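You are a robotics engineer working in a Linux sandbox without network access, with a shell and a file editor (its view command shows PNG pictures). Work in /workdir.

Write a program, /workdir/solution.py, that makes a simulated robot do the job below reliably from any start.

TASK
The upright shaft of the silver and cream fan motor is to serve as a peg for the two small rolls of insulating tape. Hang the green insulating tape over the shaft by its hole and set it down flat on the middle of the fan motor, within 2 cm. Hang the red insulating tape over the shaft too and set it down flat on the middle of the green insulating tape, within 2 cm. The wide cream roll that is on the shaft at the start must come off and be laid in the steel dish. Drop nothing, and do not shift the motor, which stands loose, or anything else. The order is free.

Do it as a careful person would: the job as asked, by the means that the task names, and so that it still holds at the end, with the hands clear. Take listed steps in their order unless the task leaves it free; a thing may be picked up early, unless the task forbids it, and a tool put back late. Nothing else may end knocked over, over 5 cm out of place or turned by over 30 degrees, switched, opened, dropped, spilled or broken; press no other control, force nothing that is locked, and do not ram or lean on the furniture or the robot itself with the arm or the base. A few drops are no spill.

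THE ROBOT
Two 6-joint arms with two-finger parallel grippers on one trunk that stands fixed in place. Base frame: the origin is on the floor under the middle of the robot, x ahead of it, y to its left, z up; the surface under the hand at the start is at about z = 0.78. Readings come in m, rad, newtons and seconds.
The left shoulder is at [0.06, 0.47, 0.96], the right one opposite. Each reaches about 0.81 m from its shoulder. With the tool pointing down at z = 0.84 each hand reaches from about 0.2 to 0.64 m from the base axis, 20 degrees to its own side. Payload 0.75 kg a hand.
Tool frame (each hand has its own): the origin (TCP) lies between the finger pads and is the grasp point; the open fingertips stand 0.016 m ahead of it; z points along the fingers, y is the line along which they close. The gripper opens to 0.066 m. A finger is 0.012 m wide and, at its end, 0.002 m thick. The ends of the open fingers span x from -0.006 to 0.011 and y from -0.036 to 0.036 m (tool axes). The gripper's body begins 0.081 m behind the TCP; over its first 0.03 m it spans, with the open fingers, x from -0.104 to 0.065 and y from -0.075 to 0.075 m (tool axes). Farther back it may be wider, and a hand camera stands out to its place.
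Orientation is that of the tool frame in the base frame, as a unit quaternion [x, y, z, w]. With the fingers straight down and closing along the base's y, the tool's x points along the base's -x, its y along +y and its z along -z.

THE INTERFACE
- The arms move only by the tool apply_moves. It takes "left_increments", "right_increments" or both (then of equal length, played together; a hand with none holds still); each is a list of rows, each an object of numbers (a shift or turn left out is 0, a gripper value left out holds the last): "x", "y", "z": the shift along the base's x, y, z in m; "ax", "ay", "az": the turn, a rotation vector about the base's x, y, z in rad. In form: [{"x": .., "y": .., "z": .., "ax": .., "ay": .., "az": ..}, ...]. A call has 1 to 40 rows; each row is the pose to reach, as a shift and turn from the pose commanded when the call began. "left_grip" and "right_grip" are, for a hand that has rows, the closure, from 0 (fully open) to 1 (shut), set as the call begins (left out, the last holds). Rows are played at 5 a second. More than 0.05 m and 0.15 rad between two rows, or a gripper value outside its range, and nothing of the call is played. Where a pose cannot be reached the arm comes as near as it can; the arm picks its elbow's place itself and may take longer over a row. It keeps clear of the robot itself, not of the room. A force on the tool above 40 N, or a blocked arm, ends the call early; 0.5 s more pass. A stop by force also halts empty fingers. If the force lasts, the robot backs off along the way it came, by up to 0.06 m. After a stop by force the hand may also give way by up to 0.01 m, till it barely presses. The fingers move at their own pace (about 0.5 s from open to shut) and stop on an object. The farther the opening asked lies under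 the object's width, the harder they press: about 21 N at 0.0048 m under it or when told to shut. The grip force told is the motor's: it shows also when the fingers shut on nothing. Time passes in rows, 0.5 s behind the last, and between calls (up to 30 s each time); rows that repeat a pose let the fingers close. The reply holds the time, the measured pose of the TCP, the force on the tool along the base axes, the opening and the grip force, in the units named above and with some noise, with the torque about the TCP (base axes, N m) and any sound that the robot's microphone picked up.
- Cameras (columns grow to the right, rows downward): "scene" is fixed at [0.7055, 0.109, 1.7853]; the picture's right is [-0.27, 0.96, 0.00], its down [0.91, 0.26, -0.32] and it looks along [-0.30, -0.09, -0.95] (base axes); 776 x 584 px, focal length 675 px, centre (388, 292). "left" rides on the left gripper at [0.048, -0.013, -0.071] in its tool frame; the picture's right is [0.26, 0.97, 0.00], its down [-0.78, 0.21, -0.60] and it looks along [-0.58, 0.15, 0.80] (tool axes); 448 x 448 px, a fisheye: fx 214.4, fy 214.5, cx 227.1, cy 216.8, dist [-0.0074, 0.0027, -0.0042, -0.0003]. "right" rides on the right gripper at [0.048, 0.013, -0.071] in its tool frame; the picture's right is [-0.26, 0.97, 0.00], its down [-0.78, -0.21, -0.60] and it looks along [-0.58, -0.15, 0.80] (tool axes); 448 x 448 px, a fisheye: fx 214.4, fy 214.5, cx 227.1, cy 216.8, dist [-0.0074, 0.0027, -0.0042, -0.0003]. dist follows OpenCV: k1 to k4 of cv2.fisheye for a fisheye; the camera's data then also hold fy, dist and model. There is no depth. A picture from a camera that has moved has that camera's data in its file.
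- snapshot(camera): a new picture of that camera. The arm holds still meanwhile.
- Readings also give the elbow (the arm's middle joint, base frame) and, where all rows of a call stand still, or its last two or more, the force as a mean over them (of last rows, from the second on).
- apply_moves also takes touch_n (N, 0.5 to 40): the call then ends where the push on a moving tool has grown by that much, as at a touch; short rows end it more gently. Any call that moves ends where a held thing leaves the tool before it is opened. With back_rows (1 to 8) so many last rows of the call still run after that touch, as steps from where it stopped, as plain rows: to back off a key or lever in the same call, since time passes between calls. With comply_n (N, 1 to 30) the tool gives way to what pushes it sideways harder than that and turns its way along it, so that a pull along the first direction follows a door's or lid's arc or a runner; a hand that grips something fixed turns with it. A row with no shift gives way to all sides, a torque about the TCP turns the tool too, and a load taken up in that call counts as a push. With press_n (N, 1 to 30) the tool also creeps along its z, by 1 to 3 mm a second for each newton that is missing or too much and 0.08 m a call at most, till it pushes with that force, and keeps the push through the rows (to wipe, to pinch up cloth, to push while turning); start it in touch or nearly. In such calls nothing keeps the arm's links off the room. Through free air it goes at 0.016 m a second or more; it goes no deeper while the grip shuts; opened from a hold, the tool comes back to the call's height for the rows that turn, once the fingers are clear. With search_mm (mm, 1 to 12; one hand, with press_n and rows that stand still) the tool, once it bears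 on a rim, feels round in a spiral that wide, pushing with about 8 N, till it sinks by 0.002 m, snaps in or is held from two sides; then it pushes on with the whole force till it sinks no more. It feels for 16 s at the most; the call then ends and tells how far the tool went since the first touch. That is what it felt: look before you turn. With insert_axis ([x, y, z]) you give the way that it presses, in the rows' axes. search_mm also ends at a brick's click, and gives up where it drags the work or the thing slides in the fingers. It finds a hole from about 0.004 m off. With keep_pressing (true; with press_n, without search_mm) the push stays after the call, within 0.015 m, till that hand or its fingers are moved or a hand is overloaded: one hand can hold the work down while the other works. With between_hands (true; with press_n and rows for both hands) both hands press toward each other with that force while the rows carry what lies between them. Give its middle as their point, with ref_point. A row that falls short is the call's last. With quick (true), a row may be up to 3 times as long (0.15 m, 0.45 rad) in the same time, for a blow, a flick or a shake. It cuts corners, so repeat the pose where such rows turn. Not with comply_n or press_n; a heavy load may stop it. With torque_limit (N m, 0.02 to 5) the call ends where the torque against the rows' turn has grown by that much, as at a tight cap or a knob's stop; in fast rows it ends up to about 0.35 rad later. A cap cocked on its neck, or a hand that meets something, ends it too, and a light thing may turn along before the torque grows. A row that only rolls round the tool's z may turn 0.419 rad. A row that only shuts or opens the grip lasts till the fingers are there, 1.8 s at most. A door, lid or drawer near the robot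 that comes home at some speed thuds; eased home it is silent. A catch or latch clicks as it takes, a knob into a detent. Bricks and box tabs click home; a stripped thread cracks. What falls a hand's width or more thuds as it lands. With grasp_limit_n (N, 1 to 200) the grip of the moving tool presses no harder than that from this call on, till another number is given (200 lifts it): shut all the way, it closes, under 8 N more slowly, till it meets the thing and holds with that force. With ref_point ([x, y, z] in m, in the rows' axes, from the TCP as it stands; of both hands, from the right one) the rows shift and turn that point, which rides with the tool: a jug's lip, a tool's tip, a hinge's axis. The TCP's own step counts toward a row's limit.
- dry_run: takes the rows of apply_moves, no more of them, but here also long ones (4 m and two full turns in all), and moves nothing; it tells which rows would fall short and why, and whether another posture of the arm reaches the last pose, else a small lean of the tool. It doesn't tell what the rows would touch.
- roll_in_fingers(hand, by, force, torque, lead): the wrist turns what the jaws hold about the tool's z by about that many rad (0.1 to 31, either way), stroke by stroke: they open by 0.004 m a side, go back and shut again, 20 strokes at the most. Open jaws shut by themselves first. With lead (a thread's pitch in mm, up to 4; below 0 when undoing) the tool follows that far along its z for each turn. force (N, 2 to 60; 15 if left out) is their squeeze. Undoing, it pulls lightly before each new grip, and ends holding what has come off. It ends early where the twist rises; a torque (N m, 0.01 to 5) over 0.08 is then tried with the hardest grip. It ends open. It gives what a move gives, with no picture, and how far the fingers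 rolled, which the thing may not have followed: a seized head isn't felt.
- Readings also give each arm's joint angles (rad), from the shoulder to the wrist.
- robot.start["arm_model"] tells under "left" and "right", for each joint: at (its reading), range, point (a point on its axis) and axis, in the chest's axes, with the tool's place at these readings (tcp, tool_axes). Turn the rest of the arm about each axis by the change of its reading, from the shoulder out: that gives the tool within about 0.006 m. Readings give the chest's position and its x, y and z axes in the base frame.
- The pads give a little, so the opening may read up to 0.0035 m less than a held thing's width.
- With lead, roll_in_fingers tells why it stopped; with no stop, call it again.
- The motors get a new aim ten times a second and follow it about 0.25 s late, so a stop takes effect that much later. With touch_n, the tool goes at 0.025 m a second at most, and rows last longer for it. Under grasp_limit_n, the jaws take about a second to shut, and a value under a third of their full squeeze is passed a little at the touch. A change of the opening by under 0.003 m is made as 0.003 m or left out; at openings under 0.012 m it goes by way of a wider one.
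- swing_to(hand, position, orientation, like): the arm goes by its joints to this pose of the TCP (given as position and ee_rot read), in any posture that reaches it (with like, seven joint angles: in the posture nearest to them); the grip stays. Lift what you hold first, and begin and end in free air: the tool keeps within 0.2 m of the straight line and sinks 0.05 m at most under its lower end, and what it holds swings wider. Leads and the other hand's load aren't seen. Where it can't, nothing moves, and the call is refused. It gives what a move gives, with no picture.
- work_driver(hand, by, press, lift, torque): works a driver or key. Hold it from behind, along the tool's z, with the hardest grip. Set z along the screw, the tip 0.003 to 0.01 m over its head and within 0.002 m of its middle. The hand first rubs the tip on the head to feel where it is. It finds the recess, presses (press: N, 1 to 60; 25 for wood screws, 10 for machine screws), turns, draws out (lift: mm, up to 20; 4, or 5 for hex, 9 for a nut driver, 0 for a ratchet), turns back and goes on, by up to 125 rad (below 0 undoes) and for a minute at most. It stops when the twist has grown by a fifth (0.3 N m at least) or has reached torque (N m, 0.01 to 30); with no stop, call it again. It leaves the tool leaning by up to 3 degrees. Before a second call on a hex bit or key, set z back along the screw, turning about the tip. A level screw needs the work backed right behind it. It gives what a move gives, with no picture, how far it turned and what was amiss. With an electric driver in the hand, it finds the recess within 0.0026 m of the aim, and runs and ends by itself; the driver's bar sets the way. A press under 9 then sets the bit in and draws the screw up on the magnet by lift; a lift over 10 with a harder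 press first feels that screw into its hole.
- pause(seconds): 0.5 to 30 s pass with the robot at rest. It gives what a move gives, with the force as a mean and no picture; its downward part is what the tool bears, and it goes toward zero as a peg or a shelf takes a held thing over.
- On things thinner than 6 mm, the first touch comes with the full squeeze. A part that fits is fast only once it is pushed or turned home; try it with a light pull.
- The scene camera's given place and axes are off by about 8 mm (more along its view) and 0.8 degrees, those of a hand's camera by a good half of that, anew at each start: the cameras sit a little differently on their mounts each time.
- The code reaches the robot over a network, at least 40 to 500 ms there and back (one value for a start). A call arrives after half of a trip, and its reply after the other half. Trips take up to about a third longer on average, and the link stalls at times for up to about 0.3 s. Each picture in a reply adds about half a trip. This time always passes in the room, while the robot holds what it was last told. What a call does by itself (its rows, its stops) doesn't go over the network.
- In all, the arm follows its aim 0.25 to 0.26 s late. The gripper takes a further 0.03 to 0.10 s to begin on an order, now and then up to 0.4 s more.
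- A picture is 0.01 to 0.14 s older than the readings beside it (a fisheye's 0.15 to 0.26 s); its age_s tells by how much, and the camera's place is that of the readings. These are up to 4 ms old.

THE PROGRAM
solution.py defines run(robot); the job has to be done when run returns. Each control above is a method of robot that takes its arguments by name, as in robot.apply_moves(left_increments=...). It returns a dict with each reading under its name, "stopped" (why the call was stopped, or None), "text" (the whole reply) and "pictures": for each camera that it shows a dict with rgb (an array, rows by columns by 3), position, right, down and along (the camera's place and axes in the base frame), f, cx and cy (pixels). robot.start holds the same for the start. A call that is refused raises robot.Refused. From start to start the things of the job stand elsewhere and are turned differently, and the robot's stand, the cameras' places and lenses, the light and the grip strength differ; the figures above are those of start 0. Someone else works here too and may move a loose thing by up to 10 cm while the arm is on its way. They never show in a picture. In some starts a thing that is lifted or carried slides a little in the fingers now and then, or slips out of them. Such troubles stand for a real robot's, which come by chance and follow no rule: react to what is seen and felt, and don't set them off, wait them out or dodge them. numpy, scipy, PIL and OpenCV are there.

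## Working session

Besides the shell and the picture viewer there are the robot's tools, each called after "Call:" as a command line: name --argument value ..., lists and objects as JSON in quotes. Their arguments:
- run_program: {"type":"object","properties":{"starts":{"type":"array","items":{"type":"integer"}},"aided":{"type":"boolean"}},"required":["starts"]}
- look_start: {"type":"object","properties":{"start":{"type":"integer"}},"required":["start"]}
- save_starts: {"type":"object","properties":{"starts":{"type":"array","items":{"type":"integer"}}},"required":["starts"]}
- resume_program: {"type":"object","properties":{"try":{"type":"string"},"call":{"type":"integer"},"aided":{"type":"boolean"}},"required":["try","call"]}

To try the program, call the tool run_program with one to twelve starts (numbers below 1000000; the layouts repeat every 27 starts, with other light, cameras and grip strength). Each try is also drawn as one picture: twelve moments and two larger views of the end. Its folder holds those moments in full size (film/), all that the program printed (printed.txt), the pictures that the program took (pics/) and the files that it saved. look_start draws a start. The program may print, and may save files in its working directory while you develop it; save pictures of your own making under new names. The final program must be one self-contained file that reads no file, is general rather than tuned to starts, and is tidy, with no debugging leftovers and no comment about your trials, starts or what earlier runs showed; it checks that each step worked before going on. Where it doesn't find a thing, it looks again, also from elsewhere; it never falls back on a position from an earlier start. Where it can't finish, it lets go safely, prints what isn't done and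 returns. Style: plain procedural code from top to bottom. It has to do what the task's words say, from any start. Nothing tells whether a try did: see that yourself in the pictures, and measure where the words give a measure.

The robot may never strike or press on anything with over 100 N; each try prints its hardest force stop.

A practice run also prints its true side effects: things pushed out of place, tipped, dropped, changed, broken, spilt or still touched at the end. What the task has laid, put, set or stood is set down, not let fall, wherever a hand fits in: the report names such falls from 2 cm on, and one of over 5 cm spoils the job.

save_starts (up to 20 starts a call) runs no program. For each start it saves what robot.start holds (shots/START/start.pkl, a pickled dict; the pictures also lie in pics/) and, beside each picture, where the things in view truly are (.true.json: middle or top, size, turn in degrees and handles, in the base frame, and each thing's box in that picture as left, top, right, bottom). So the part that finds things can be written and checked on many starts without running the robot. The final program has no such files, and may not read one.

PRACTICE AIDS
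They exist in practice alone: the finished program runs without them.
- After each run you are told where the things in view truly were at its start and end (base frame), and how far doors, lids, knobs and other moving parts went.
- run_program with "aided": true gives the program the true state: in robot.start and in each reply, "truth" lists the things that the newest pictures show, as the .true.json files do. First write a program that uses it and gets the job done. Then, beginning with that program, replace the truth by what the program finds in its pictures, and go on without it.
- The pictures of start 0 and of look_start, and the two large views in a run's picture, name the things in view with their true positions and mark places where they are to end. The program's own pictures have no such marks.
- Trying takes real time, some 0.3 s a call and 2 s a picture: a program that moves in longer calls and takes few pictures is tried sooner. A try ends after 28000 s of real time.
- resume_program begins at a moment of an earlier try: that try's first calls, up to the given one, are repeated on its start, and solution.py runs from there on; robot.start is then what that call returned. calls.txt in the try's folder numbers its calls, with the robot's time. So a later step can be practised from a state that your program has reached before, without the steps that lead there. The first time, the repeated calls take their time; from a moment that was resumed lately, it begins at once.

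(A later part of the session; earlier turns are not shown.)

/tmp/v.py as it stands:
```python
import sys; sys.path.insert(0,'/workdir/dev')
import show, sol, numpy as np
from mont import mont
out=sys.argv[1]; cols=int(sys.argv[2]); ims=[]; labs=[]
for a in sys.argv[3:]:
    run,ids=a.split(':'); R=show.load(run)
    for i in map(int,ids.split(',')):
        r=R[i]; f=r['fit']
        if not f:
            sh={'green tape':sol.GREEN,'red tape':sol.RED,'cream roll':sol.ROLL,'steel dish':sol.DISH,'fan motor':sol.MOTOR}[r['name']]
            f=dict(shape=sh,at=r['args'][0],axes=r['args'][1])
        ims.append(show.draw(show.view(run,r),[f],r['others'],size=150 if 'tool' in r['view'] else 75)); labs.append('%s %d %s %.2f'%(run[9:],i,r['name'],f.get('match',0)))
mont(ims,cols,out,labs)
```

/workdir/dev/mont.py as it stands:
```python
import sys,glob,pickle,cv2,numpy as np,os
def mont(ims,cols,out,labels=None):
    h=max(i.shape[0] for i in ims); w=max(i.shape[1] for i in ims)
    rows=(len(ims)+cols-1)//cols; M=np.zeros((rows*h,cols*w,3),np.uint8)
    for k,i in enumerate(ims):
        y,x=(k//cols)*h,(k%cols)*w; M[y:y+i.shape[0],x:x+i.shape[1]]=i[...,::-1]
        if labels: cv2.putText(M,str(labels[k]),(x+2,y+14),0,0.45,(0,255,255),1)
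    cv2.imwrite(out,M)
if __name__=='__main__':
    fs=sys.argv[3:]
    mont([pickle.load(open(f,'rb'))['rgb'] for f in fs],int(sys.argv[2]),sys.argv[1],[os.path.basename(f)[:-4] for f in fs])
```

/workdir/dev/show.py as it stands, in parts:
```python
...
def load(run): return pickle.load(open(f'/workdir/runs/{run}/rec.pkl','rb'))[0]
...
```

```bash
cd /workdir; cat dev/p2_vision.py; cat dev/wrap.py; cat dev/summ.py
```

```text
# ---------------------------------------------------------------- what the things look like
# An edge is known by what is greater on its inner side (a minus sign: on its outer side).
BRIGHT, GREENER, REDDER, ANY = 1, 2, 3, 4
CHANNELS = np.array([[0, 0, 0], [0.33, 0.34, 0.33], [-1, 1, 0], [0.5, -0.5, 0], [0, 0, 0]], np.float32)

# Shapes stand on z = 0 around the z axis.
#   rings:  radius, z, the way its wall faces (1 out, -1 in), the way its face looks (1 up, -1 down),
#           edge kind where only one of the two is seen, edge kind where both are
#   sides:  radius, lower z, upper z, edge kind
#   solids: inner radius, outer radius, lower z, upper z
TAPE_RADIUS, TAPE_HEIGHT = 0.031, 0.019
ROLL_HOLE, ROLL_RADIUS, ROLL_HEIGHT = 0.038, 0.056, 0.025
DISH_FLOOR, DISH_HEIGHT, DISH_Z = 0.014, 0.042, 0.782
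MOTOR_Z, HUB_SEAT, SHAFT_TOP, SHAFT_RADIUS = 0.852, 0.0105, 0.106, 0.0063


def tape_shape(name, colour):
    return dict(name=name,
                rings=[(TAPE_RADIUS, 0, 1, -1, colour, 0), (TAPE_RADIUS, TAPE_HEIGHT, 1, 1, colour, BRIGHT),
                       (0.0209, TAPE_HEIGHT, 0, 1, -colour, 0)],
                sides=[(TAPE_RADIUS, 0.002, 0.017, colour)],
                solids=[(0.017, TAPE_RADIUS, 0, TAPE_HEIGHT)])


GREEN = tape_shape("green tape", GREENER)
RED = tape_shape("red tape", REDDER)
ROLL = dict(name="cream roll",
            rings=[(ROLL_RADIUS, ROLL_HEIGHT, 1, 1, ANY, BRIGHT), (ROLL_HOLE, ROLL_HEIGHT, -1, 1, -BRIGHT, -BRIGHT),
                   (ROLL_RADIUS, 0, 1, -1, ANY, 0)],
            sides=[(ROLL_RADIUS, 0.003, 0.022, ANY)],
            solids=[(ROLL_HOLE, ROLL_RADIUS, 0, ROLL_HEIGHT)])
DISH = dict(name="steel dish",
            rings=[(0.074, DISH_HEIGHT, 1, 1, ANY, ANY), (0.062, DISH_FLOOR, 0, 1, ANY, 0)],
            sides=[],
            solids=[(0.071, 0.074, 0.036, DISH_HEIGHT), (0.067, 0.071, 0.026, 0.038)])
MOTOR = dict(name="fan motor",
             rings=[(0.0793, -0.014, 1, 1, ANY, BRIGHT), (0.0478, -0.0065, 1, 1, 0, -BRIGHT),
                    (0.022, 0.002, 1, 1, 0, -BRIGHT), (0.0192, 0.007, 1, 1, 0, BRIGHT),
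                    (0.0076, 0.0075, 1, 1, 0, -BRIGHT)],
             sides=[(SHAFT_RADIUS, 0.014, SHAFT_TOP - 0.003, ANY)],
             solids=[(-1, 0.079, -0.072, -0.015), (-1, 0.043, -0.072, -0.001), (-1, 0.017, -0.072, 0.006),
                     (-1, SHAFT_RADIUS, 0, SHAFT_TOP)])
MOTOR_UNDER_TAPE = dict(MOTOR, solids=MOTOR["solids"] + [(-1, TAPE_RADIUS + 0.004, 0, HUB_SEAT + TAPE_HEIGHT)])

# A finger's outline in the tool frame (y counted from the pad): from, to, outward direction, points.
FINGER_EDGES = [((-0.0020, 0.0004, 0.012), (-0.0211, 0.0058, -0.040), (0, -1, 0), 20),
                ((0.0010, 0.0001, 0.016), (0.0075, 0.0, 0.0162), (0, -1, 0.3), 6),
                ((0.0098, 0.0029, 0.014), (0.0155, 0.0160, -0.015), (0.5, 1, 0.3), 14)]


# ---------------------------------------------------------------- fitting shapes to pictures

def make_view(picture):
    view = {key: picture[key] for key in ("f", "fy", "cx", "cy", "dist") if key in picture}
    view["eye"] = np.array(picture["position"], float)
    view["axes"] = Rotation.from_matrix(np.array([picture["right"], picture["down"], picture["along"]]).T).as_matrix()
    view["image"] = cv2.GaussianBlur(picture["rgb"].astype(np.float32), (0, 0), 0.7)
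    view["blurred"] = cv2.GaussianBlur(view["image"], (0, 0), 2)
    return view


def project(view, points):
    local = (points - view["eye"]) @ view["axes"]
    if "dist" in view:
        radius = np.hypot(local[..., 0], local[..., 1])
        angle = np.arctan2(radius, local[..., 2])
        scale = angle * np.polyval([*view["dist"][::-1], 1], angle ** 2) / np.maximum(radius, 1e-9)
    else:
        scale = 1 / np.maximum(local[..., 2], 1e-3)
    return np.stack([view["cx"] + view["f"] * scale * local[..., 0],
                     view["cy"] + view.get("fy", view["f"]) * scale * local[..., 1]], -1) - 0.5


def in_picture(view, pixels):
    height, width = view["image"].shape[:2]
    u, v = pixels[..., 0], pixels[..., 1]
    inside = (u > 3) & (u < width - 4) & (v > 3) & (v < height - 4)
    if "dist" in view:
        inside &= np.hypot(u - view["cx"], v - view["cy"]) < width / 2
    return inside


def colours_at(image, pixels):
    return cv2.remap(image, pixels.astype(np.float32), None, cv2.INTER_LINEAR, borderMode=cv2.BORDER_REPLICATE)


def contrast(inner, outer, kinds):
    """How strongly the colours on the two sides speak for each kind of edge."""
    weights = CHANNELS[np.abs(kinds)] * np.sign(kinds)[:, None].astype(np.float32)
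    inner_named, outer_named = (np.einsum("...nc,nc->...n", side, weights) for side in (inner, outer))
    inner_light, outer_light = inner @ CHANNELS[BRIGHT], outer @ CHANNELS[BRIGHT]
    step = np.diff(inner - outer, axis=-1)
    any_step = np.sqrt((inner_light - outer_light) ** 2 + step[..., 0] ** 2 + step[..., 1] ** 2)
    # In shade a colour is faint: there any step counts, provided that the hue changes the right way.
    hue = np.clip(8 * (inner_named / (inner_light + 20) - outer_named / (outer_light + 20)) - 0.3, 0, 1)
    named = inner_named - outer_named
    return np.where(kinds == ANY, any_step, np.where(np.abs(kinds) == BRIGHT, named, np.where(hue > 0, hue * any_step, named)))


def sight_lines(points, eye):
    """Points on the way from each point to the eye, closest together at the start."""
    fractions = np.linspace(0.08, 1, 120) ** 2 * min(1, 0.35 / np.linalg.norm(points.mean(0) - eye))
    return points[:, None] + (eye - points)[:, None] * fractions[:, None]


def in_solids(points, solids, grow):
    radius, z = np.hypot(points[..., 0], points[..., 1]), points[..., 2]
    inside = np.zeros(z.shape, bool)
    for inner, outer, low, high in solids:
        inside |= (radius > inner - grow) & (radius < outer + grow) & (z > low - grow) & (z < high + grow)
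    return inside


def in_fingers(points, gap, grow):
    x, out, back = points[..., 0], np.abs(points[..., 1]) - gap / 2, 0.016 - points[..., 2]
    return ((back > -grow) & (back < 0.085) & (x > -0.0006 - 0.37 * back - grow) & (x < 0.0095 + 0.26 * back + grow)
            & (out > 0.1 * back - grow) & (out < 0.002 + 0.45 * back + grow))


def hidden(view, points, others):
    """Which points lie behind the fingers or behind other things that were found in this view."""
    lines = sight_lines(points, view["eye"])
    covered = np.zeros(lines.shape[:2], bool)
    if "tool" in view:
        covered |= in_fingers((lines - view["tool"][0]) @ view["tool"][1], view["gap"], 0.0015)
    for other in others:
        covered |= in_solids((lines - other["at"]) @ other["axes"], other["shape"]["solids"], 0.0007) \
            & (np.arange(lines.shape[1]) > 10)
    return covered.any(1)


def outline(shape, eye, count=72):
    """Points on the edges seen from eye (in the shape's frame): place, tangent, outward direction, kind."""
    if "edges" in shape:
        return shape["edges"]
    angles = np.arange(count) * 2 * np.pi / count
    radial = np.stack([np.cos(angles), np.sin(angles), 0 * angles], -1)
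    parts = []
    for radius, z, wall, face, if_one, if_both in shape["rings"]:
        points = radial * radius + z * UP
        steepness = unit(eye - points)[:, 2] * face
        wall_seen, face_seen = np.sum((eye - points) * radial, -1) * wall > 0, steepness > (0 if wall > 0 else 0.17)
        kinds = np.where(wall_seen & face_seen, if_both, np.where(wall_seen | face_seen, if_one, 0))
        parts.append((points, np.cross(UP, radial), radial, kinds))
    distance = np.hypot(eye[0], eye[1])
    for radius, low, high, kind in shape["sides"]:
        if distance > 1.2 * radius:
            heights = np.linspace(low, high, max(3, int((high - low) * count / 0.2)))
            for side in (-1, 1):
                angle = np.arctan2(eye[1], eye[0]) + side * np.arccos(radius / distance)
                outward = np.tile([np.cos(angle), np.sin(angle), 0], (len(heights), 1))
                parts.append((outward * radius + heights[:, None] * UP, 0 * outward + UP, outward,
                              np.full(len(heights), kind)))
    points, tangents, outward, kinds = map(np.concatenate, zip(*parts))
    seen = (kinds != 0) & ~in_solids(sight_lines(points, eye), shape["solids"], -0.0005).any(1)
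    return points[seen], tangents[seen], outward[seen], kinds[seen]


def edges_in_view(view, shape, at, axes, others, count=72):
    """The shape's visible edge points: place, pixel, outward normal in the picture, kind."""
    points, tangents, outward, kinds = outline(shape, (view["eye"] - at) @ axes, count)
    points = points @ axes.T + at
    pixels = project(view, points)
    normals = unit(project(view, points + 1e-4 * tangents @ axes.T) - pixels)[:, ::-1] * [1, -1]
    normals *= np.sign(np.sum(normals * (project(view, points + 1e-4 * outward @ axes.T) - pixels), -1))[:, None]
    seen = ~hidden(view, points, others)
    return points[seen], pixels[seen], normals[seen], kinds[seen]


def nearest_edges(view, pixels, normals, kinds, reach):
    """For each point, the shift along its normal to the best edge nearby, and that edge's strength."""
    shifts = np.arange(-reach - 1.5, reach + 1.6, 0.5)
    colours = colours_at(view["image"], pixels + shifts[:, None, None] * normals)
    strength, shifts = contrast(colours[:-6], colours[6:], kinds), shifts[3:-3]
    peaks = np.zeros(strength.shape, bool)
    peaks[1:-1] = (strength[1:-1] >= strength[:-2]) & (strength[1:-1] > strength[2:]) & (strength[1:-1] > 0)
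    merit = np.sqrt(strength * peaks + 0.0) * np.exp(-0.5 * (shifts[:, None] / reach) ** 2)
    best, each = np.clip(merit.argmax(0), 1, len(shifts) - 2), np.arange(len(pixels))
    before, peak, after = strength[best - 1, each], strength[best, each], strength[best + 1, each]
    shift = shifts[best] + 0.25 * (before - after) / np.minimum(before - 2 * peak + after, -1e-6)
    return shift * peaks[best, each], peak * peaks[best, each]


def fit_shape(view, shape, at, expected_at, expected_axes, doubt, others):
    """Move the shape from at until its edges lie on the picture's. None if too little of it shows."""
    axes, trust = expected_axes, 1 / np.square(doubt)
    for reach in (6, 4, 3, 2, 2):
        points, pixels, normals, kinds = edges_in_view(view, shape, at, axes, others)
        inside = in_picture(view, pixels)
        if inside.sum() < 20:
            return None
        points, pixels, normals, kinds = points[inside], pixels[inside], normals[inside], kinds[inside]
        shift, strength = nearest_edges(view, pixels, normals, kinds, reach)
        slope = np.stack([np.sum((project(view, points + 1e-5 * e) - pixels) * normals, -1) / 1e-5 for e in LEVEL], -1)
        slope = np.hstack([slope, np.cross(points - at, slope)])
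        so_far = np.r_[at - expected_at, turn_of(axes @ expected_axes.T)]
        clear, step = np.clip((strength - 4) / 12, 0, 1), np.zeros(6)
        for slack in reach / np.arange(1, 5):
            weight = clear / (1 + ((shift - slope @ step) / slack) ** 2) ** 2
            information = slope.T @ (slope * weight[:, None]) + np.diag(trust)
            step = np.linalg.solve(information, slope.T @ (weight * shift) - trust * so_far)
        at, axes = at + step[:3], turn(step[3:]) @ axes
    agree = clear * (np.abs(shift - slope @ step) < 1)
    wanted = max(len(agree), 40, 0 if "dist" in view else 0.8 * len(inside))
    return dict(shape=shape, at=at, axes=axes, match=agree.sum() / wanted,
                spread=np.sqrt(np.diag(np.linalg.inv(information))))


def grid(*ranges):
    return np.stack(np.meshgrid(*ranges), -1).reshape(-1, len(ranges))


def rough_scores(view, shape, at, axes, shifts, others):
    """How well the shape's edges agree with the blurred picture at each of the shifted places."""
    points, _, normals, kinds = edges_in_view(view, shape, at, axes, others, 36)
    if len(points) < 8:
        return np.zeros(len(shifts))
    pixels = project(view, points + shifts[:, None])
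    across, along = (contrast(colours_at(view["blurred"], pixels - way), colours_at(view["blurred"], pixels + way), kinds)
                     for way in (2 * normals, normals[:, ::-1] * [2, -2]))
    return np.sum(np.tanh((across - np.abs(along)) / 20) * in_picture(view, pixels), -1) / np.sqrt(len(points))


def find(view, shape, at, axes=LEVEL, others=(), reach=0.008, rise=0.004, lean=0.1):
    """Find the shape within reach of at, and within rise above or below it. None if it is not there."""
    distance = np.linalg.norm(at - view["eye"])
    count = int(np.ceil(reach / (0.1 * distance)))
    half, levels = reach / count, int(rise / (0.04 * distance)) if distance < 0.6 else 0
    within = np.arange(-half, half, 2.5 * distance / view["f"])
    shifts = grid(within, within, np.arange(-levels, levels + 1) * rise / max(levels, 1))
    tiles = at + grid(*[np.linspace(half - reach, reach - half, count)] * 2, [0])
    scores = np.concatenate([rough_scores(view, shape, tile, axes, shifts, others) for tile in tiles])
    places = (tiles[:, None] + shifts).reshape(-1, 3)
    pixels, guesses = project(view, places), [at]
    for _ in range(3 + count):
        guesses.append(places[scores.argmax()])
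        scores[np.linalg.norm(pixels - pixels[scores.argmax()], axis=1) < 6] = -np.inf
    doubt = (reach / 2, reach / 2, rise / 2, lean, lean, lean)
    fits = [fit_shape(view, shape, guess, at, axes, doubt, others) for guess in guesses]
    fits = [fit for fit in fits if fit and fit["match"] > 0.5 and abs(fit["at"][2] - at[2]) < 1.5 * rise + 0.003]
    return max(fits, key=lambda fit: fit["match"], default=None)



# ---- development logging
import pickle as _pk, traceback as _tb, time as _time
_log = open("log.txt", "w"); _rec = []; _st = {"t": 0, "pic": -1, "n": 0, "calls": 0}
np.set_printoptions(precision=1, suppress=True, linewidth=220)
def _say(*a): print("%4d %6.1f" % (_st["calls"], _st["t"]), *a, file=_log, flush=True)
def _fs(f): return "none" if not f else "m%.2f at %s tilt %s sd %s" % (f["match"], f["at"] * 1000, np.degrees(f["axes"][:2, 2]), f["spread"][:5] * [1e3, 1e3, 1e3, 57, 57])
def _store(view, shape, f, others, args):
    v = {k: (x if k not in ("image", "blurred") else None) for k, x in view.items()}
    _rec.append(dict(n=_st["n"], pic=_st["pic"], view=v, name=shape.get("name", "fingers"), fit=f, others=list(others), args=args)); _st["n"] += 1
_find, _move, _learn, _set_gap, _mount, _run, _follow = find, move, learn_offsets, set_gap, find_camera_mount, run, follow
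def find(view, shape, at, axes=LEVEL, others=(), *a, **k):
    f = _find(view, shape, at, axes, others, *a, **k)
    _say("  #%d find" % _st["n"], shape["name"], _fs(f), "d", "" if not f else (f["at"] - at) * 1000, "tool", "" if not f or "tool" not in view else (f["at"] - view["tool"][0]) @ view["tool"][1] * 1000)
    _store(view, shape, f, others, (at, axes, a, k)); return f
def follow(arm, path, *a, **k):
    _st["follows"] = _st.get("follows", 0) + 1; q0 = arm["q"]
    try: return _follow(arm, path, *a, **k)
    finally: _jl.append((arm["name"], q0, np.array(path), arm["command"], arm["q"]))
_jl = []
def move(arm, goal, *a, **k):
    _st["follows"] = 0
    try: return _move(arm, goal, *a, **k)
    finally:
        m = goal_miss(arm, goal, arm["q"])
        _say("move", arm["name"][0], goal["at"] * 1000, "miss", m[:3] * 1000, np.degrees(m[3:5] * 5), "n", _st["follows"], "q", np.round(arm["q"], 2).tolist())
def learn_offsets(arm, thing, z):
    r = _learn(arm, thing, z); _say("     offsets", np.degrees(arm["offsets"]), "->", r["at"] * 1000, np.degrees(r["axes"][:2, 2])); return r
def set_gap(arm, gap, *a, **k):
    r = _set_gap(arm, gap, *a, **k); _say("gap", round(gap, 4), "->", arm["gap"]); return r
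def find_camera_mount(arm):
    r = _mount(arm); _say("mount", r, (arm["mount"][0] - arm["told_mount"][0]) * 1000, np.degrees(turn_of(arm["mount"][1] @ arm["told_mount"][1].T))); return r
_seen = set()
def _changed(truth):
    new = [(o["name"][:7], tuple(o["centre"]), o.get("tilt")) for o in truth if "centre" in o and any(w in o["name"] for w in ("tape", "ceiling", "parts dish"))]
    out = [n for n in new if n not in _seen]; _seen.update(new); return out
_choose = choose_grip
def choose_grip(*a, **k):
    t0 = _time.process_time(); r = _choose(*a, **k); _say("GRIP", r[0]["name"], {k: r[1][k] for k in ("lean", "swing", "side")}, "cpu %.1f" % (_time.process_time() - t0)); return r
_print = print
def print(*a, **k):
    if "file" in k: return _print(*a, **k)
    _say("PRINT", *a); _print(*a, **k)
class _Robot:
    def __init__(s, r): s.r = r; s.start = r.start; s.Refused = r.Refused
    def __getattr__(s, name):
        def call(**k):
            r = getattr(s.r, name)(**k); _st["calls"] += 1; _st["t"] = r.get("t", _st["t"])
            if name == "snapshot":
                _st["pic"] += 1
                c = _changed(r.get("truth") or [])
                if c: _say("  truth", c)
            if r.get("stopped"): _say("STOPPED", r["stopped"])
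            if r.get("sound") or "sound" in r.get("text", ""): _say("SOUND", [l for l in r["text"].split("\n") if "sound" in l])
            return r
        return call
def run(robot):
    t0 = _time.process_time()
    try: _run(_Robot(robot))
    except Exception: _say(_tb.format_exc()); print("EXC", _tb.format_exc()[-200:])
    finally: _say("cpu", _time.process_time() - t0); _pk.dump((_rec, _jl), open("rec.pkl", "wb"))
"""summ.py prefix : compact summary of runs"""
import sys,glob,re,pickle,numpy as np
sys.path.insert(0,'/workdir/dev')
for d in sorted(sum([glob.glob(f'/workdir/runs/{p}_start*') for p in sys.argv[1:]],[]),key=lambda d:(d.split('/')[-1][:3],int(d.split('start')[-1]))):
    try: L=open(d+'/log.txt').read().split('\n'); R=pickle.load(open(d+'/rec.pkl','rb'))[0]
    except Exception as e: print(d,'no log'); continue
    ev=[]
    for l in L:
        if 'GRIP' in l: m=re.search(r"GRIP (\w).*'lean': (\d+), 'swing': (-?\d+)",l); ev.append('%s%s/%s'%m.groups()+('m' if "'side': -1" in l else ''))
        elif 'PRINT' in l and 'Done' not in l: ev.append('[%s %s]'%(l.split()[0],l.split('PRINT')[1].replace('Starting the step afresh, because','A:').replace('Trying again, because','T:').strip()[:70]))
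        elif 'SOUND' in l or 'Traceback' in l or 'mount False' in l: ev.append('<%s>'%l.strip()[:110])
    low={}; slides=[]; last=None
    for r in R:
        f=r['fit']
        if not f: continue
        hand='tool' in r['view']; held=hand and len(r['args'][2])==3 and r['args'][2][2]>=0.2
        if hand and not held and r['args'][2][:1]==(0.04,): continue
        k=('H' if held else 'h' if hand else 's')+r['name'][0]
        if k not in low or f['match']<low[k][0]: low[k]=(f['match'],r['n'])
        if held:
            dd=np.linalg.norm(f['at']-r['args'][0]); a=np.degrees(np.arccos(min(1,f['axes'][:,2]@r['args'][1][:,2])))
            if dd>0.007 or a>5: slides.append('#%d%s %.0fmm %.0fd'%(r['n'],r['name'][0],dd*1000,a))
    print(d.split('/')[-1],L[-2].split()[0],'calls',' '.join(ev),'| low',' '.join('%s%.2f#%d'%(k,*v) for k,v in sorted(low.items()) if v[0]<0.62),'| slides',', '.join(slides))
```

```bash
cd /workdir; ls runs/016_start23; tail -n 130 runs/016_start23/log.txt | cut -c1-220
```

```text
calls.txt
film
film.png
log.txt
pics
printed.txt
rec.pkl
solution.py
  57   81.8 move r [ 406.5 -242.4  834.6] miss [0.9 0.1 0.3] [-0. -0.] n 2 q [0.58, 0.1, 2.5, 0.04, -0.15, 0.03]
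  58   81.8   #33 find green tape m0.92 at [ 410.2 -247.6  780.7] tilt [-0.3  0.1] sd [0.5 0.2 0.3 0.3 0.3] d [ 3.7 -5.2  0.6] tool [ 8.3 -6.1 73.5]
  58   81.8      offsets [-0.   0.  -0.3 -2.4 -0.2 -1.7] -> [ 410.2 -247.6  780. ] [-0.  0.]
  61   85.8 move r [ 410.2 -247.6  796.5] miss [-0.9  0.2 -0.7] [-0.1 -0. ] n 3 q [0.57, 0.26, 2.5, 0.05, -0.31, 0.03]
  62   85.8   #34 find green tape m0.86 at [ 409.9 -246.2  779.6] tilt [-0.4 -0.1] sd [0.4 0.2 0.1 0.2 0.2] d [-0.2  1.4 -0.4] tool [-14.5   0.7  42.9]
  62   85.8      offsets [-0.1 -0.5  0.3 -2.5 -0.  -1.5] -> [ 407.  -248.2  779.9] [-0.1 -0.1]
  64   88.7 move r [ 407.  -248.2  794.4] miss [0.4 0.4 0.6] [-0.2  0. ] n 2 q [0.57, 0.33, 2.36, 0.06, -0.25, 0.01]
  65   88.7   #35 find green tape m0.77 at [ 405.9 -247.6  781.1] tilt [ 0.2 -0. ] sd [0.2 0.1 0.1 0.2 0.2] d [-1.1  0.7  1.2] tool [13.6  1.  16.3]
  65   88.7      offsets [-0.  -0.2  0.1 -2.5 -0.2 -1.6] -> [ 406.8 -246.8  780.2] [0.1 0. ]
  66   90.5 gap 0 -> 0.0605
  67   90.5   truth [('insulat', (0.4, -0.233, 0.79), 0)]
  67   90.5   #36 find green tape m0.78 at [ 407.5 -248.   781. ] tilt [ 0.2 -0. ] sd [0.2 0.1 0.1 0.2 0.2] d [ 0.7 -1.1  1. ] tool [13.9  0.1 15.9]
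  68   92.2 move r [ 407.5 -248.   821. ] miss [-0.4 -0.2 -0.3] [-0.4  0. ] n 1 q [0.57, 0.19, 2.36, 0.0, -0.12, 0.05]
  69   92.2   truth [('insulat', (0.4, -0.234, 0.83), 1)]
  69   92.2   #37 find green tape m0.83 at [ 407.2 -248.3  820.5] tilt [-0.5 -0.1] sd [0.2 0.1 0.1 0.2 0.2] d [ 0.3  0.1 -0. ] tool [13.7  0.  16.1]
  70   95.7 move r [ 407.5 -248.   985. ] miss [ 0.8 -4.5  1. ] [-0.3  0.6] n 1 q [0.56, -0.19, 2.12, 0.02, 0.51, 0.04]
  71   95.7   truth [('insulat', (0.405, -0.241, 0.996), 2)]
  71   95.7   #38 find green tape m0.85 at [ 408.3 -252.9  985.7] tilt [-0.   0.4] sd [0.2 0.1 0.1 0.2 0.2] d [-0.1 -0.1 -0. ] tool [13.8  0.  16.1]
  72   99.2 move r [483.3 -30.2 985. ] miss [-0.6 -0.9 -3.2] [0.3 0.2] n 1 q [0.8, 0.46, 1.27, 0.05, 0.72, 0.02]
  73   99.2   truth [('insulat', (0.475, -0.018, 0.989), 1)]
  73   99.2   #39 find green tape m0.79 at [482.5 -31.3 981.5] tilt [0.4 0.4] sd [0.2 0.1 0.1 0.2 0.2] d [-0.2 -0.1  0.1] tool [14.   0.1 15.9]
  73   99.2   #40 find fan motor m0.93 at [507.6 -10.  852.4] tilt [ 0.7 -1.2] sd [0.3 0.2 0.7 0.3 0.4] d [-3.5 -8.6  0.4] tool [ 71.7  -3.1 135.9]
  73   99.2      offsets [-0.  -0.3  0.2 -3.5  0.2 -2.2] -> [509.9 -15.3 852. ] [ 0. -0.]
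  74  101.2 move r [509.9 -15.3 978. ] miss [-0.7  0.2 -0. ] [ 0.7 -0.4] n 1 q [0.79, 0.57, 1.1, 0.06, 0.77, 0.05]
  75  101.2   truth [('insulat', (0.5, 0.001, 0.985), 1)]
  75  101.2   #41 find green tape m0.78 at [509.2 -15.3 977.6] tilt [ 0.8 -0.4] sd [0.2 0.1 0.1 0.3 0.2] d [-0.1 -0.  -0. ] tool [14.   0.2 15.8]
  75  101.2   #42 find fan motor m0.89 at [509.7 -16.3 853. ] tilt [0. 0.] sd [0.3 0.2 0.8 0.3 0.4] d [-0.2 -0.9  1. ] tool [ 94.9  -2.3 110.6]
  75  101.2      offsets [ 0.  -0.2  0.1 -3.4  0.2 -2.2] -> [509.6 -15.7 852.1] [0. 0.]
  77  104.3 move r [509.6 -15.7 938.1] miss [ 0.7 -0.6 -4. ] [0.2 0. ] n 2 q [0.79, 0.6, 1.2, 0.07, 0.64, 0.03]
  78  104.3   truth [('insulat', (0.501, 0.0, 0.942), 1)]
  78  104.3   #43 find green tape m0.70 at [510.2 -16.6 933.8] tilt [ 0.3 -0.1] sd [0.2 0.1 0.1 0.2 0.2] d [ 0.1 -0.  -0. ] tool [14.   0.1 15.9]
  78  104.3   #44 find fan motor m0.93 at [509.9 -16.1 853.2] tilt [0.4 0.3] sd [0.2 0.2 0.4 0.2 0.2] d [ 0.2 -0.4  1.1] tool [66.2  0.6 77.2]
  78  104.3      offsets [ 0.2  0.2 -0.2 -3.4 -0.1 -2.4] -> [510.2 -13.5 852.3] [0.2 0.2]
  79  106.4 move r [510.2 -13.5 892.8] miss [-0.2 -1.  -0.6] [ 0.1 -0.2] n 1 q [0.79, 0.64, 1.27, 0.06, 0.52, 0.03]
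  80  106.4   truth [('insulat', (0.5, -0.001, 0.901), 1)]
  80  106.4   #45 find green tape m0.69 at [509.9 -14.5 891.6] tilt [ 0.2 -0.2] sd [0.2 0.1 0.1 0.2 0.2] d [ 0.  0. -0.] tool [14.   0.1 15.9]
  80  106.4   #46 find fan motor m0.86 at [511.1 -13.2 851.6] tilt [-0.1 -0.1] sd [0.2 0.1 0.2 0.2 0.3] d [ 0.9  0.3 -0.6] tool [38.8  0.1 47.4]
  80  106.4      offsets [ 0.1  0.  -0.  -3.4 -0.  -2.3] -> [510.8 -13.8 851.9] [-0.1 -0.1]
  83  110.3 move r [510.8 -13.8 869.4] miss [ 0.2 -0.7 -1.5] [0.1 0. ] n 3 q [0.79, 0.68, 1.29, 0.06, 0.47, 0.03]
  84  110.3   truth [('insulat', (0.501, 0.0, 0.877), 1)]
  84  110.3   #47 find green tape m0.67 at [511.2 -14.7 867.5] tilt [-0.1 -0.2] sd [0.2 0.2 0.1 0.2 0.2] d [0.  0.  0.1] tool [13.9  0.1 15.9]
  85  111.7 move r [510.8 -13.8 860.4] miss [ 0.8 -1.3  3.2] [-0.1 -0.1] n 1 q [0.79, 0.68, 1.3, 0.05, 0.46, 0.04]
  86  111.7   truth [('insulat', (0.502, -0.001, 0.873), 0)]
  86  111.7   #48 find green tape m0.66 at [511.8 -15.1 863. ] tilt [0.2 0.2] sd [0.2 0.2 0.1 0.2 0.2] d [ 0.  -0.1 -0. ] tool [14.  -0.  15.9]
  87  113.6 gap 0.066 -> 0.0659
  88  115.2 move r [487.  -39.4 873.6] miss [ -2.8  -1.4 -11.8] [1.  0.6] n 1 q [0.79, 0.59, 1.51, 0.06, 0.36, 0.04]
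  89  116.7 move r [481.4 -43.6 899.8] miss [2.2 0.2 1.7] [-0.4 -0. ] n 1 q [0.79, 0.52, 1.49, 0.04, 0.45, 0.05]
  90  117.7 move r [483.6 -43.4 901.5] miss [-0.2  0.3  0.9] [-0.1 -0. ] n 1 q [0.79, 0.52, 1.49, 0.04, 0.45, 0.06]
  91  117.7   truth [('insulat', (0.502, -0.001, 0.872), 0)]
  91  117.7   #49 find green tape m0.95 at [511.3 -14.3 862.7] tilt [0.  0.2] sd [0.4 0.3 0.2 0.3 0.3] d [ 0.5 -0.5  0.2] tool [-1.9  0.8 62.8]
  91  117.7   #50 find fan motor m0.74 at [510.1 -13.3 852.7] tilt [0. 0.] sd [0.2 0.2 0.3 0.2 0.3] d [-0.7  0.5  0.8] tool [ 4.5  2.4 70.4]
  92  120.2 move r [ 483.4  -43.1 1000. ] miss [-0.4  0.4 -0.1] [-0.  -0.1] n 1 q [0.79, 0.42, 1.32, 0.04, 0.72, 0.06]
  94  122.2   #51 find red tape m0.85 at [ 538.9 -203.4  755.9] tilt [-0.  -0.4] sd [0.4 0.3 4.3 0.9 0.9] d [  88.9 -203.4  -74.1] tool 
  94  122.2   #52 find green tape m0.81 at [510.1   3.4 840.8] tilt [ 0.1 -0.5] sd [0.6 1.1 4.1 0.9 0.9] d [60.1  3.4 10.8] tool 
  94  122.2   #53 find cream roll m0.91 at [665.8 224.4 791.7] tilt [-0.4 -0.4] sd [0.4 1.7 3.2 0.7 0.7] d [215.8 224.4 -38.3] tool 
  94  122.2   #54 find fan motor m0.82 at [508.4   3.7 832.4] tilt [-0.4  0. ] sd [0.4 0.8 3.6 0.7 0.4] d [ 58.4   3.7 -19.6] tool 
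  94  122.2   #55 find steel dish m0.73 at [667.5 219.6 786.7] tilt [-0.3 -0.3] sd [0.6 2.5 4.2 0.8 0.7] d [217.5 219.6   4.7] tool 
  94  122.2 GRIP right {'lean': 40, 'swing': 0, 'side': 1} cpu 0.1
  95  132.9 move r [ 540.8 -204.  1020. ] miss [ 1.9 -3.4 -0.2] [-0.2  0.4] n 1 q [0.5, 0.06, 1.76, 0.03, 0.62, 0.07]
  96  134.2 gap 0.066 -> 0.0659
  97  136.6 move r [ 540.8 -204.   894.5] miss [ 1.4 -1.4  1.2] [-0.3  0.1] n 1 q [0.5, 0.24, 1.98, 0.08, 0.22, 0.02]
  98  136.6   #56 find red tape m0.87 at [ 535.1 -221.1  777. ] tilt [0.5 0.4] sd [0.6 0.3 0.6 0.7 0.6] d [ -5.7 -17.1  -3. ] tool [ 52.4  -9.7 120.5]
  98  136.6      offsets [ 0.1 -0.  -0.2 -3.3 -0.4 -2.2] -> [ 537.8 -219.4  780. ] [0. 0.]
  99  136.6   #57 find green tape none d  tool 
  99  136.6   #58 find fan motor m0.59 at [511.8  -8.7 852.5] tilt [-0.6  0.3] sd [1.  2.8 0.9 0.5 0.6] d [ 1.1 -7.4  0.5] tool [-55.  187.  116.8]
 100  139.2 move r [ 537.8 -219.4  834.5] miss [-0.2  3.3  1.2] [ 0.1 -0.1] n 1 q [0.48, 0.38, 2.02, 0.13, 0.06, -0.03]
 101  139.2   #59 find red tape m0.87 at [ 537.7 -219.1  780.7] tilt [-0.6  0.2] sd [0.5 0.2 0.3 0.4 0.3] d [-0.1  0.3  0.7] tool [ 9.  -2.9 73.7]
 101  139.2      offsets [ 0.2 -0.1 -0.2 -3.2  0.  -1.8] -> [ 536.3 -219.1  780. ] [-0.1  0.1]
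 104  143.2 move r [ 536.3 -219.1  796.5] miss [-0.9 -0.2 -0.8] [ 0.3 -0. ] n 3 q [0.48, 0.49, 2.02, 0.03, -0.05, 0.06]
 105  143.2   #60 find red tape m0.86 at [ 537.2 -219.8  780.5] tilt [-0.3 -0.1] sd [0.4 0.2 0.1 0.2 0.2] d [ 0.9 -0.7  0.5] tool [-15.3  -1.3  42.3]
 105  143.2      offsets [ 0.2 -0.2 -0.1 -3.3  0.1 -1.7] -> [ 536.  -220.2  780. ] [-0.1 -0. ]
 109  147.3 move r [ 536.  -220.2  796.5] miss [-0.3 -0.1 -0.7] [ 0.2 -0.2] n 4 q [0.48, 0.49, 2.02, 0.03, -0.06, 0.06]
 110  147.3   #61 find red tape m0.87 at [ 536.1 -219.9  780.3] tilt [-0.1 -0.1] sd [0.4 0.2 0.1 0.2 0.2] d [0.1 0.3 0.3] tool [-14.1   0.2  42. ]
 110  147.3      offsets [ 0.2 -0.2  0.  -3.3  0.2 -1.7] -> [ 535.6 -220.   780. ] [-0.1 -0. ]
 111  149.2 move r [ 535.6 -220.   794.5] miss [0.1 0.9 1.2] [-0.1 -0.2] n 1 q [0.48, 0.56, 1.86, 0.12, 0.02, -0.04]
 112  149.2   #62 find red tape m0.77 at [ 534.5 -218.9  780.9] tilt [0.2 0.5] sd [0.2 0.1 0.1 0.2 0.2] d [-1.1  1.2  0.9] tool [14.3  0.8 17.1]
 112  149.2      offsets [ 0.2  0.1 -0.4 -3.   0.1 -1.8] -> [ 536.5 -218.3  780.2] [0.2 0.2]
 113  150.8 gap 0 -> 0.0609
 114  150.8   truth [('insulat', (0.53, -0.207, 0.79), 0)]
 114  150.8   #63 find red tape m0.77 at [ 536.4 -218.5  780.3] tilt [0.1 0.2] sd [0.3 0.2 0.1 0.2 0.2] d [-0.3 -0.2  0.9] tool [14.3  0.  16.8]
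 115  152.4 move r [ 536.4 -218.5  820.3] miss [ 0.2 -1.7 -3.3] [0.3 0.7] n 1 q [0.48, 0.48, 1.85, -0.01, 0.12, 0.1]
 116  152.4   truth [('insulat', (0.53, -0.206, 0.827), 1)]
 116  152.4   #64 find red tape m0.75 at [ 536.8 -220.3  816.8] tilt [0.5 0.7] sd [0.2 0.1 0.1 0.2 0.2] d [-0.  -0.1  0.1] tool [14.3 -0.1 16.6]
 118  157.1 move r [ 536.4 -218.5  985. ] miss [-0.4  2.   0.1] [ 0.3 -0.2] n 2 q [0.48, 0.21, 1.64, 0.07, 0.59, 0.02]
 119  157.1   truth [('insulat', (0.531, -0.204, 0.994), 1)]
 119  157.1   #65 find red tape m0.85 at [ 536.  -216.4  984.7] tilt [ 0.3 -0.2] sd [0.2 0.1 0.1 0.2 0.2] d [-0.1  0.  -0.1] tool [14.4  0.  16.6]
 120  160.1 move r [483.  -30.1 985. ] miss [ 0.  -1.5  0.2] [ 0.4 -0.1] n 1 q [0.8, 0.44, 1.28, 0.05, 0.71, 0.05]
 121  160.1   truth [('insulat', (0.475, -0.02, 0.993), 1)]
 121  160.1   #66 find red tape m0.81 at [483.1 -31.6 984.9] tilt [0.3 0.1] sd [0.2 0.1 0.1 0.2 0.2] d [ 0.1  0.  -0. ] tool [14.4 -0.  16.7]
 121  160.1   #67 find fan motor m0.81 at [507.9  -9.7 853.3] tilt [ 1.1 -0.4] sd [0.4 0.3 0.9 0.4 0.5] d [-2.8 -8.4  1.3] tool [ 74.6  -3.6 138.3]
 121  160.1      offsets [ 0.2  0.5 -0.4 -3.7 -0.7 -2.2] -> [513.5 -10.1 852.1] [0.1 0. ]
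 123  162.9 move r [513.5 -10.1 978.1] miss [ 1.4 -0.9  0.6] [0.  0.1] n 2 q [0.79, 0.58, 1.06, 0.07, 0.8, 0.04]
 124  162.9   truth [('insulat', (0.503, 0.001, 0.988), 0)]
 124  162.9   #68 find red tape m0.77 at [515.  -11.3 978.3] tilt [0.2 0. ] sd [0.2 0.1 0.1 0.2 0.2] d [ 0. -0.  0.] tool [14.4 -0.1 16.7]
 124  162.9   #69 find fan motor m0.82 at [513.3 -11.6 852.4] tilt [ 0.2 -0. ] sd [0.9 0.7 0.9 0.4 0.6] d [-0.1 -1.5  0.3] tool [ 97.4  -0.3 111.3]
 124  162.9      offsets [ 0.2  0.6 -0.5 -3.8 -0.7 -2.3] -> [513.9 -11.4 852.1] [ 0.1 -0. ]
 125  164.9 move r [513.9 -11.4 938.1] miss [ 1.2 -1.2 -0. ] [-0.1  0.1] n 1 q [0.79, 0.6, 1.17, 0.06, 0.67, 0.05]
 126  164.9   truth [('insulat', (0.503, -0.001, 0.948), 0)]
 126  164.9   #70 find red tape m0.77 at [515.  -12.7 937.6] tilt [-0.1  0. ] sd [0.2 0.1 0.1 0.2 0.2] d [-0.1 -0.   0. ] tool [14.5 -0.  16.6]
 126  164.9   #71 find fan motor m0.71 at [513.4 -11.5 851.7] tilt [-0.4 -0. ] sd [0.5 0.4 0.4 0.3 0.4] d [-0.5 -0.1 -0.3] tool [70.9  1.5 81.4]
 126  164.9      offsets [ 0.1  0.4 -0.4 -3.7 -0.6 -2.2] -> [512.6 -12.3 851.9] [-0.2 -0. ]
 127  166.6 move r [512.6 -12.3 911.4] miss [-0.4  0.7 -1.4] [-0.1  0. ] n 1 q [0.79, 0.62, 1.23, 0.07, 0.59, 0.04]
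 128  166.6   truth [('insulat', (0.501, 0.001, 0.92), 0)]
 128  166.6   #72 find red tape m0.68 at [512.4 -11.6 909.6] tilt [ 0. -0.] sd [0.2 0.2 0.1 0.2 0.2] d [ 0.2  0.  -0.1] tool [14.4 -0.1 16.7]
 128  166.6   #73 find fan motor m0.77 at [512.7 -12.4 852. ] tilt [-0.4 -0.2] sd [0.3 0.2 0.3 0.3 0.4] d [ 0.1 -0.   0. ] tool [52.3 -1.3 60.1]
 128  166.6      offsets [ 0.1  0.3 -0.2 -3.7 -0.4 -2.1] -> [511.9 -13.3 851.9] [-0.2 -0.1]
 129  168.6 move r [511.9 -13.3 888.4] miss [ 0.5  0.3 -0.1] [ 0. -0.] n 1 q [0.79, 0.65, 1.26, 0.06, 0.53, 0.06]
 130  168.6   truth [('insulat', (0.501, 0.001, 0.898), 0)]
 130  168.6   #74 find red tape m0.67 at [512.  -13.3 887.9] tilt [ 0.3 -0.2] sd [0.2 0.1 0.1 0.2 0.2] d [-0.3  0.   0.1] tool [14.5  0.1 16.5]
 131  170.0 move r [511.9 -13.3 879.4] miss [-0.7  1.4  2.6] [ 0.1 -0.3] n 1 q [0.79, 0.66, 1.27, 0.06, 0.51, 0.05]
 132  170.0   truth [('insulat', (0.5, 0.002, 0.892), 0)]
 132  170.0   #75 find red tape m0.69 at [511.9 -11.9 881.3] tilt [-0.1 -0.2] sd [0.2 0.1 0.1 0.2 0.2] d [ 0.3  0.1 -0.1] tool [14.4 -0.  16.7]
 133  171.6 gap 0.066 -> 0.0659
 134  173.1 move r [486.7 -36.  896.3] miss [ 0.2 -1.5 -5.3] [0.4 0.5] n 1 q [0.79, 0.55, 1.48, 0.08, 0.42, 0.02]
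 135  174.7 move r [484.1 -40.3 929. ] miss [-0.2  0.9  2. ] [-0.2 -0.2] n 1 q [0.79, 0.48, 1.45, 0.08, 0.51, 0.02]
 136  175.8 move r [483.9 -39.3 931. ] miss [0.3 0.2 0.6] [-0.1 -0. ] n 1 q [0.79, 0.48, 1.45, 0.08, 0.51, 0.02]
 137  175.8   truth [('insulat', (0.509, 0.002, 0.872), 5), ('insulat', (0.509, 0.004, 0.891), 5)]
 137  175.8   #76 find red tape m0.92 at [519.6  -8.7 880.9] tilt [4.8 1.1] sd [0.4 0.3 0.3 0.6 0.3] d [ 7.7  4.6 -0.5] tool [ 1.3 -4.3 75.5]
 137  175.8   #77 find fan motor m0.80 at [512.2 -12.3 852.2] tilt [-0.1 -0.1] sd [0.2 0.2 0.4 0.3 0.4] d [0.3 0.9 0.3] tool [25.9 -1.7 92.2]
 138  177.6 move r [463.  -60.6 961.1] miss [-1.6 -2.1 -0.5] [-0.2  0.3] n 1 q [0.79, 0.34, 1.57, 0.06, 0.53, 0.03]
 139  177.6   #78 find red tape m0.93 at [519.1  -8.4 880.1] tilt [4.6 0.9] sd [0.6 0.5 0.4 0.6 0.4] d [ 6.9  4.  -1.6] tool [ -4.1  -2.8 119.5]
 139  177.6   #79 find fan motor m0.87 at [511.4 -12.3 851.6] tilt [0.1 0. ] sd [0.3 0.3 0.5 0.4 0.4] d [-0.8  0.  -0.6] tool [ 20.6  -0.  135.8]
 140  179.2 move r [ 461.5  -62.9 1000. ] miss [-2.3 -2.  -3.5] [0.5 0.6] n 1 q [0.79, 0.3, 1.5, 0.06, 0.65, 0.03]
 142  181.0   #80 find red tape m0.78 at [517.5   7.9 861.6] tilt [ 0.7 -0.1] sd [0.6 1.2 4.  0.9 0.9] d [67.5  7.9 31.6] tool 
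 142  181.0   #81 find green tape none d  tool 
 142  181.0   #82 find cream roll m0.90 at [665.8 224.4 791.7] tilt [-0.3 -0.4] sd [0.4 1.7 3.2 0.7 0.7] d [215.8 224.4 -38.3] tool 
 142  181.0   #83 find fan motor m0.78 at [507.9   4.9 825.1] tilt [-0.2 -0.4] sd [0.4 0.8 3.8 0.8 0.4] d [ 57.9   4.9 -26.9] tool 
 142  181.0   #84 find steel dish m0.74 at [667.5 219.5 786.8] tilt [-0.3 -0.3] sd [0.6 2.5 4.2 0.8 0.7] d [217.5 219.5   4.8] tool 
 142  181.0 PRINT Done: the cream roll lies in the dish, the green tape on the motor and the red tape on the green one.
 142  181.0 cpu 40.866684832999994
```

```bash
cd /workdir; python /tmp/v.py /tmp/o.png 2 016_start23:48,50,75,76; sed -n 128,140p runs/016_start23/calls.txt | cut -c1-400; grep -h "truth" runs/016_start*/log.txt | grep -E "0\.(87[0-9]|89[0-9])\), [3-9]" | head -20
```

```text
128 166.7 s snapshot
129 168.6 s apply_moves
130 168.6 s snapshot
131 170.0 s apply_moves
132 170.0 s snapshot
133 171.6 s apply_moves
134 173.1 s apply_moves
135 174.7 s apply_moves
136 175.8 s apply_moves
137 175.8 s snapshot
138 177.6 s apply_moves
139 177.6 s snapshot
140 179.2 s apply_moves
  99  141.7   truth [('insulat', (0.449, 0.101, 0.874), 4)]
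  89  134.2   truth [('insulat', (0.45, 0.1, 0.874), 4)]
 137  175.8   truth [('insulat', (0.509, 0.002, 0.872), 5), ('insulat', (0.509, 0.004, 0.891), 5)]
  85  103.0   truth [('insulat', (0.499, 0.101, 0.874), 4)]
```

View /tmp/o.png

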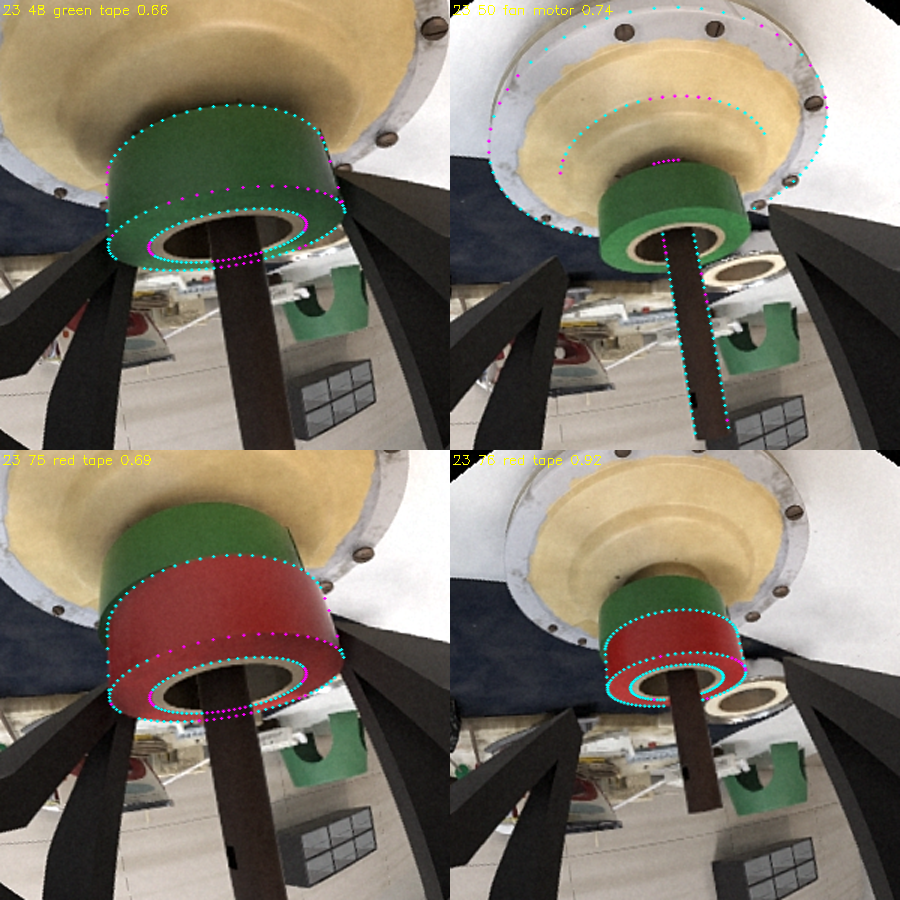

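```bash
cd /workdir; cat > /tmp/lag.py <<'E'
import glob,pickle,numpy as np
import matplotlib; matplotlib.use('Agg'); import matplotlib.pyplot as plt
fig,ax=plt.subplots(2,3,figsize=(15,9))
for d in sorted(glob.glob('runs/016_start*'))+sorted(glob.glob('runs/015_start*')):
    J=pickle.load(open(d+'/rec.pkl','rb'))[1]
    rows={}
    for name,q0,path,cmd,q in J:
        dq=np.diff(np.vstack([q0,path]),axis=0)
        for k,j in enumerate((1,2,4)):
            if (q-q0)[j]<-0.01 and dq[:,j].max()<0.0008: rows.setdefault((0,k),[]).append((q[1],q[2],(cmd-q)[j],name=='left'))
            if (q-q0)[j]>0.01 and dq[:,j].min()>-0.0008: rows.setdefault((1,k),[]).append((q[1],q[2],(cmd-q)[j],name=='left'))
    for key,r in rows.items():
        r=np.array(r); ax[key].plot(r[:,0],r[:,2],'.')
plt.savefig('/tmp/o.png',dpi=70)
E
python /tmp/lag.py
```

```text
Traceback (most recent call last):
  File "/tmp/lag.py", line 2, in <module>
    import matplotlib; matplotlib.use('Agg'); import matplotlib.pyplot as plt
    ^^^^^^^^^^^^^^^^^
ModuleNotFoundError: No module named 'matplotlib'
```

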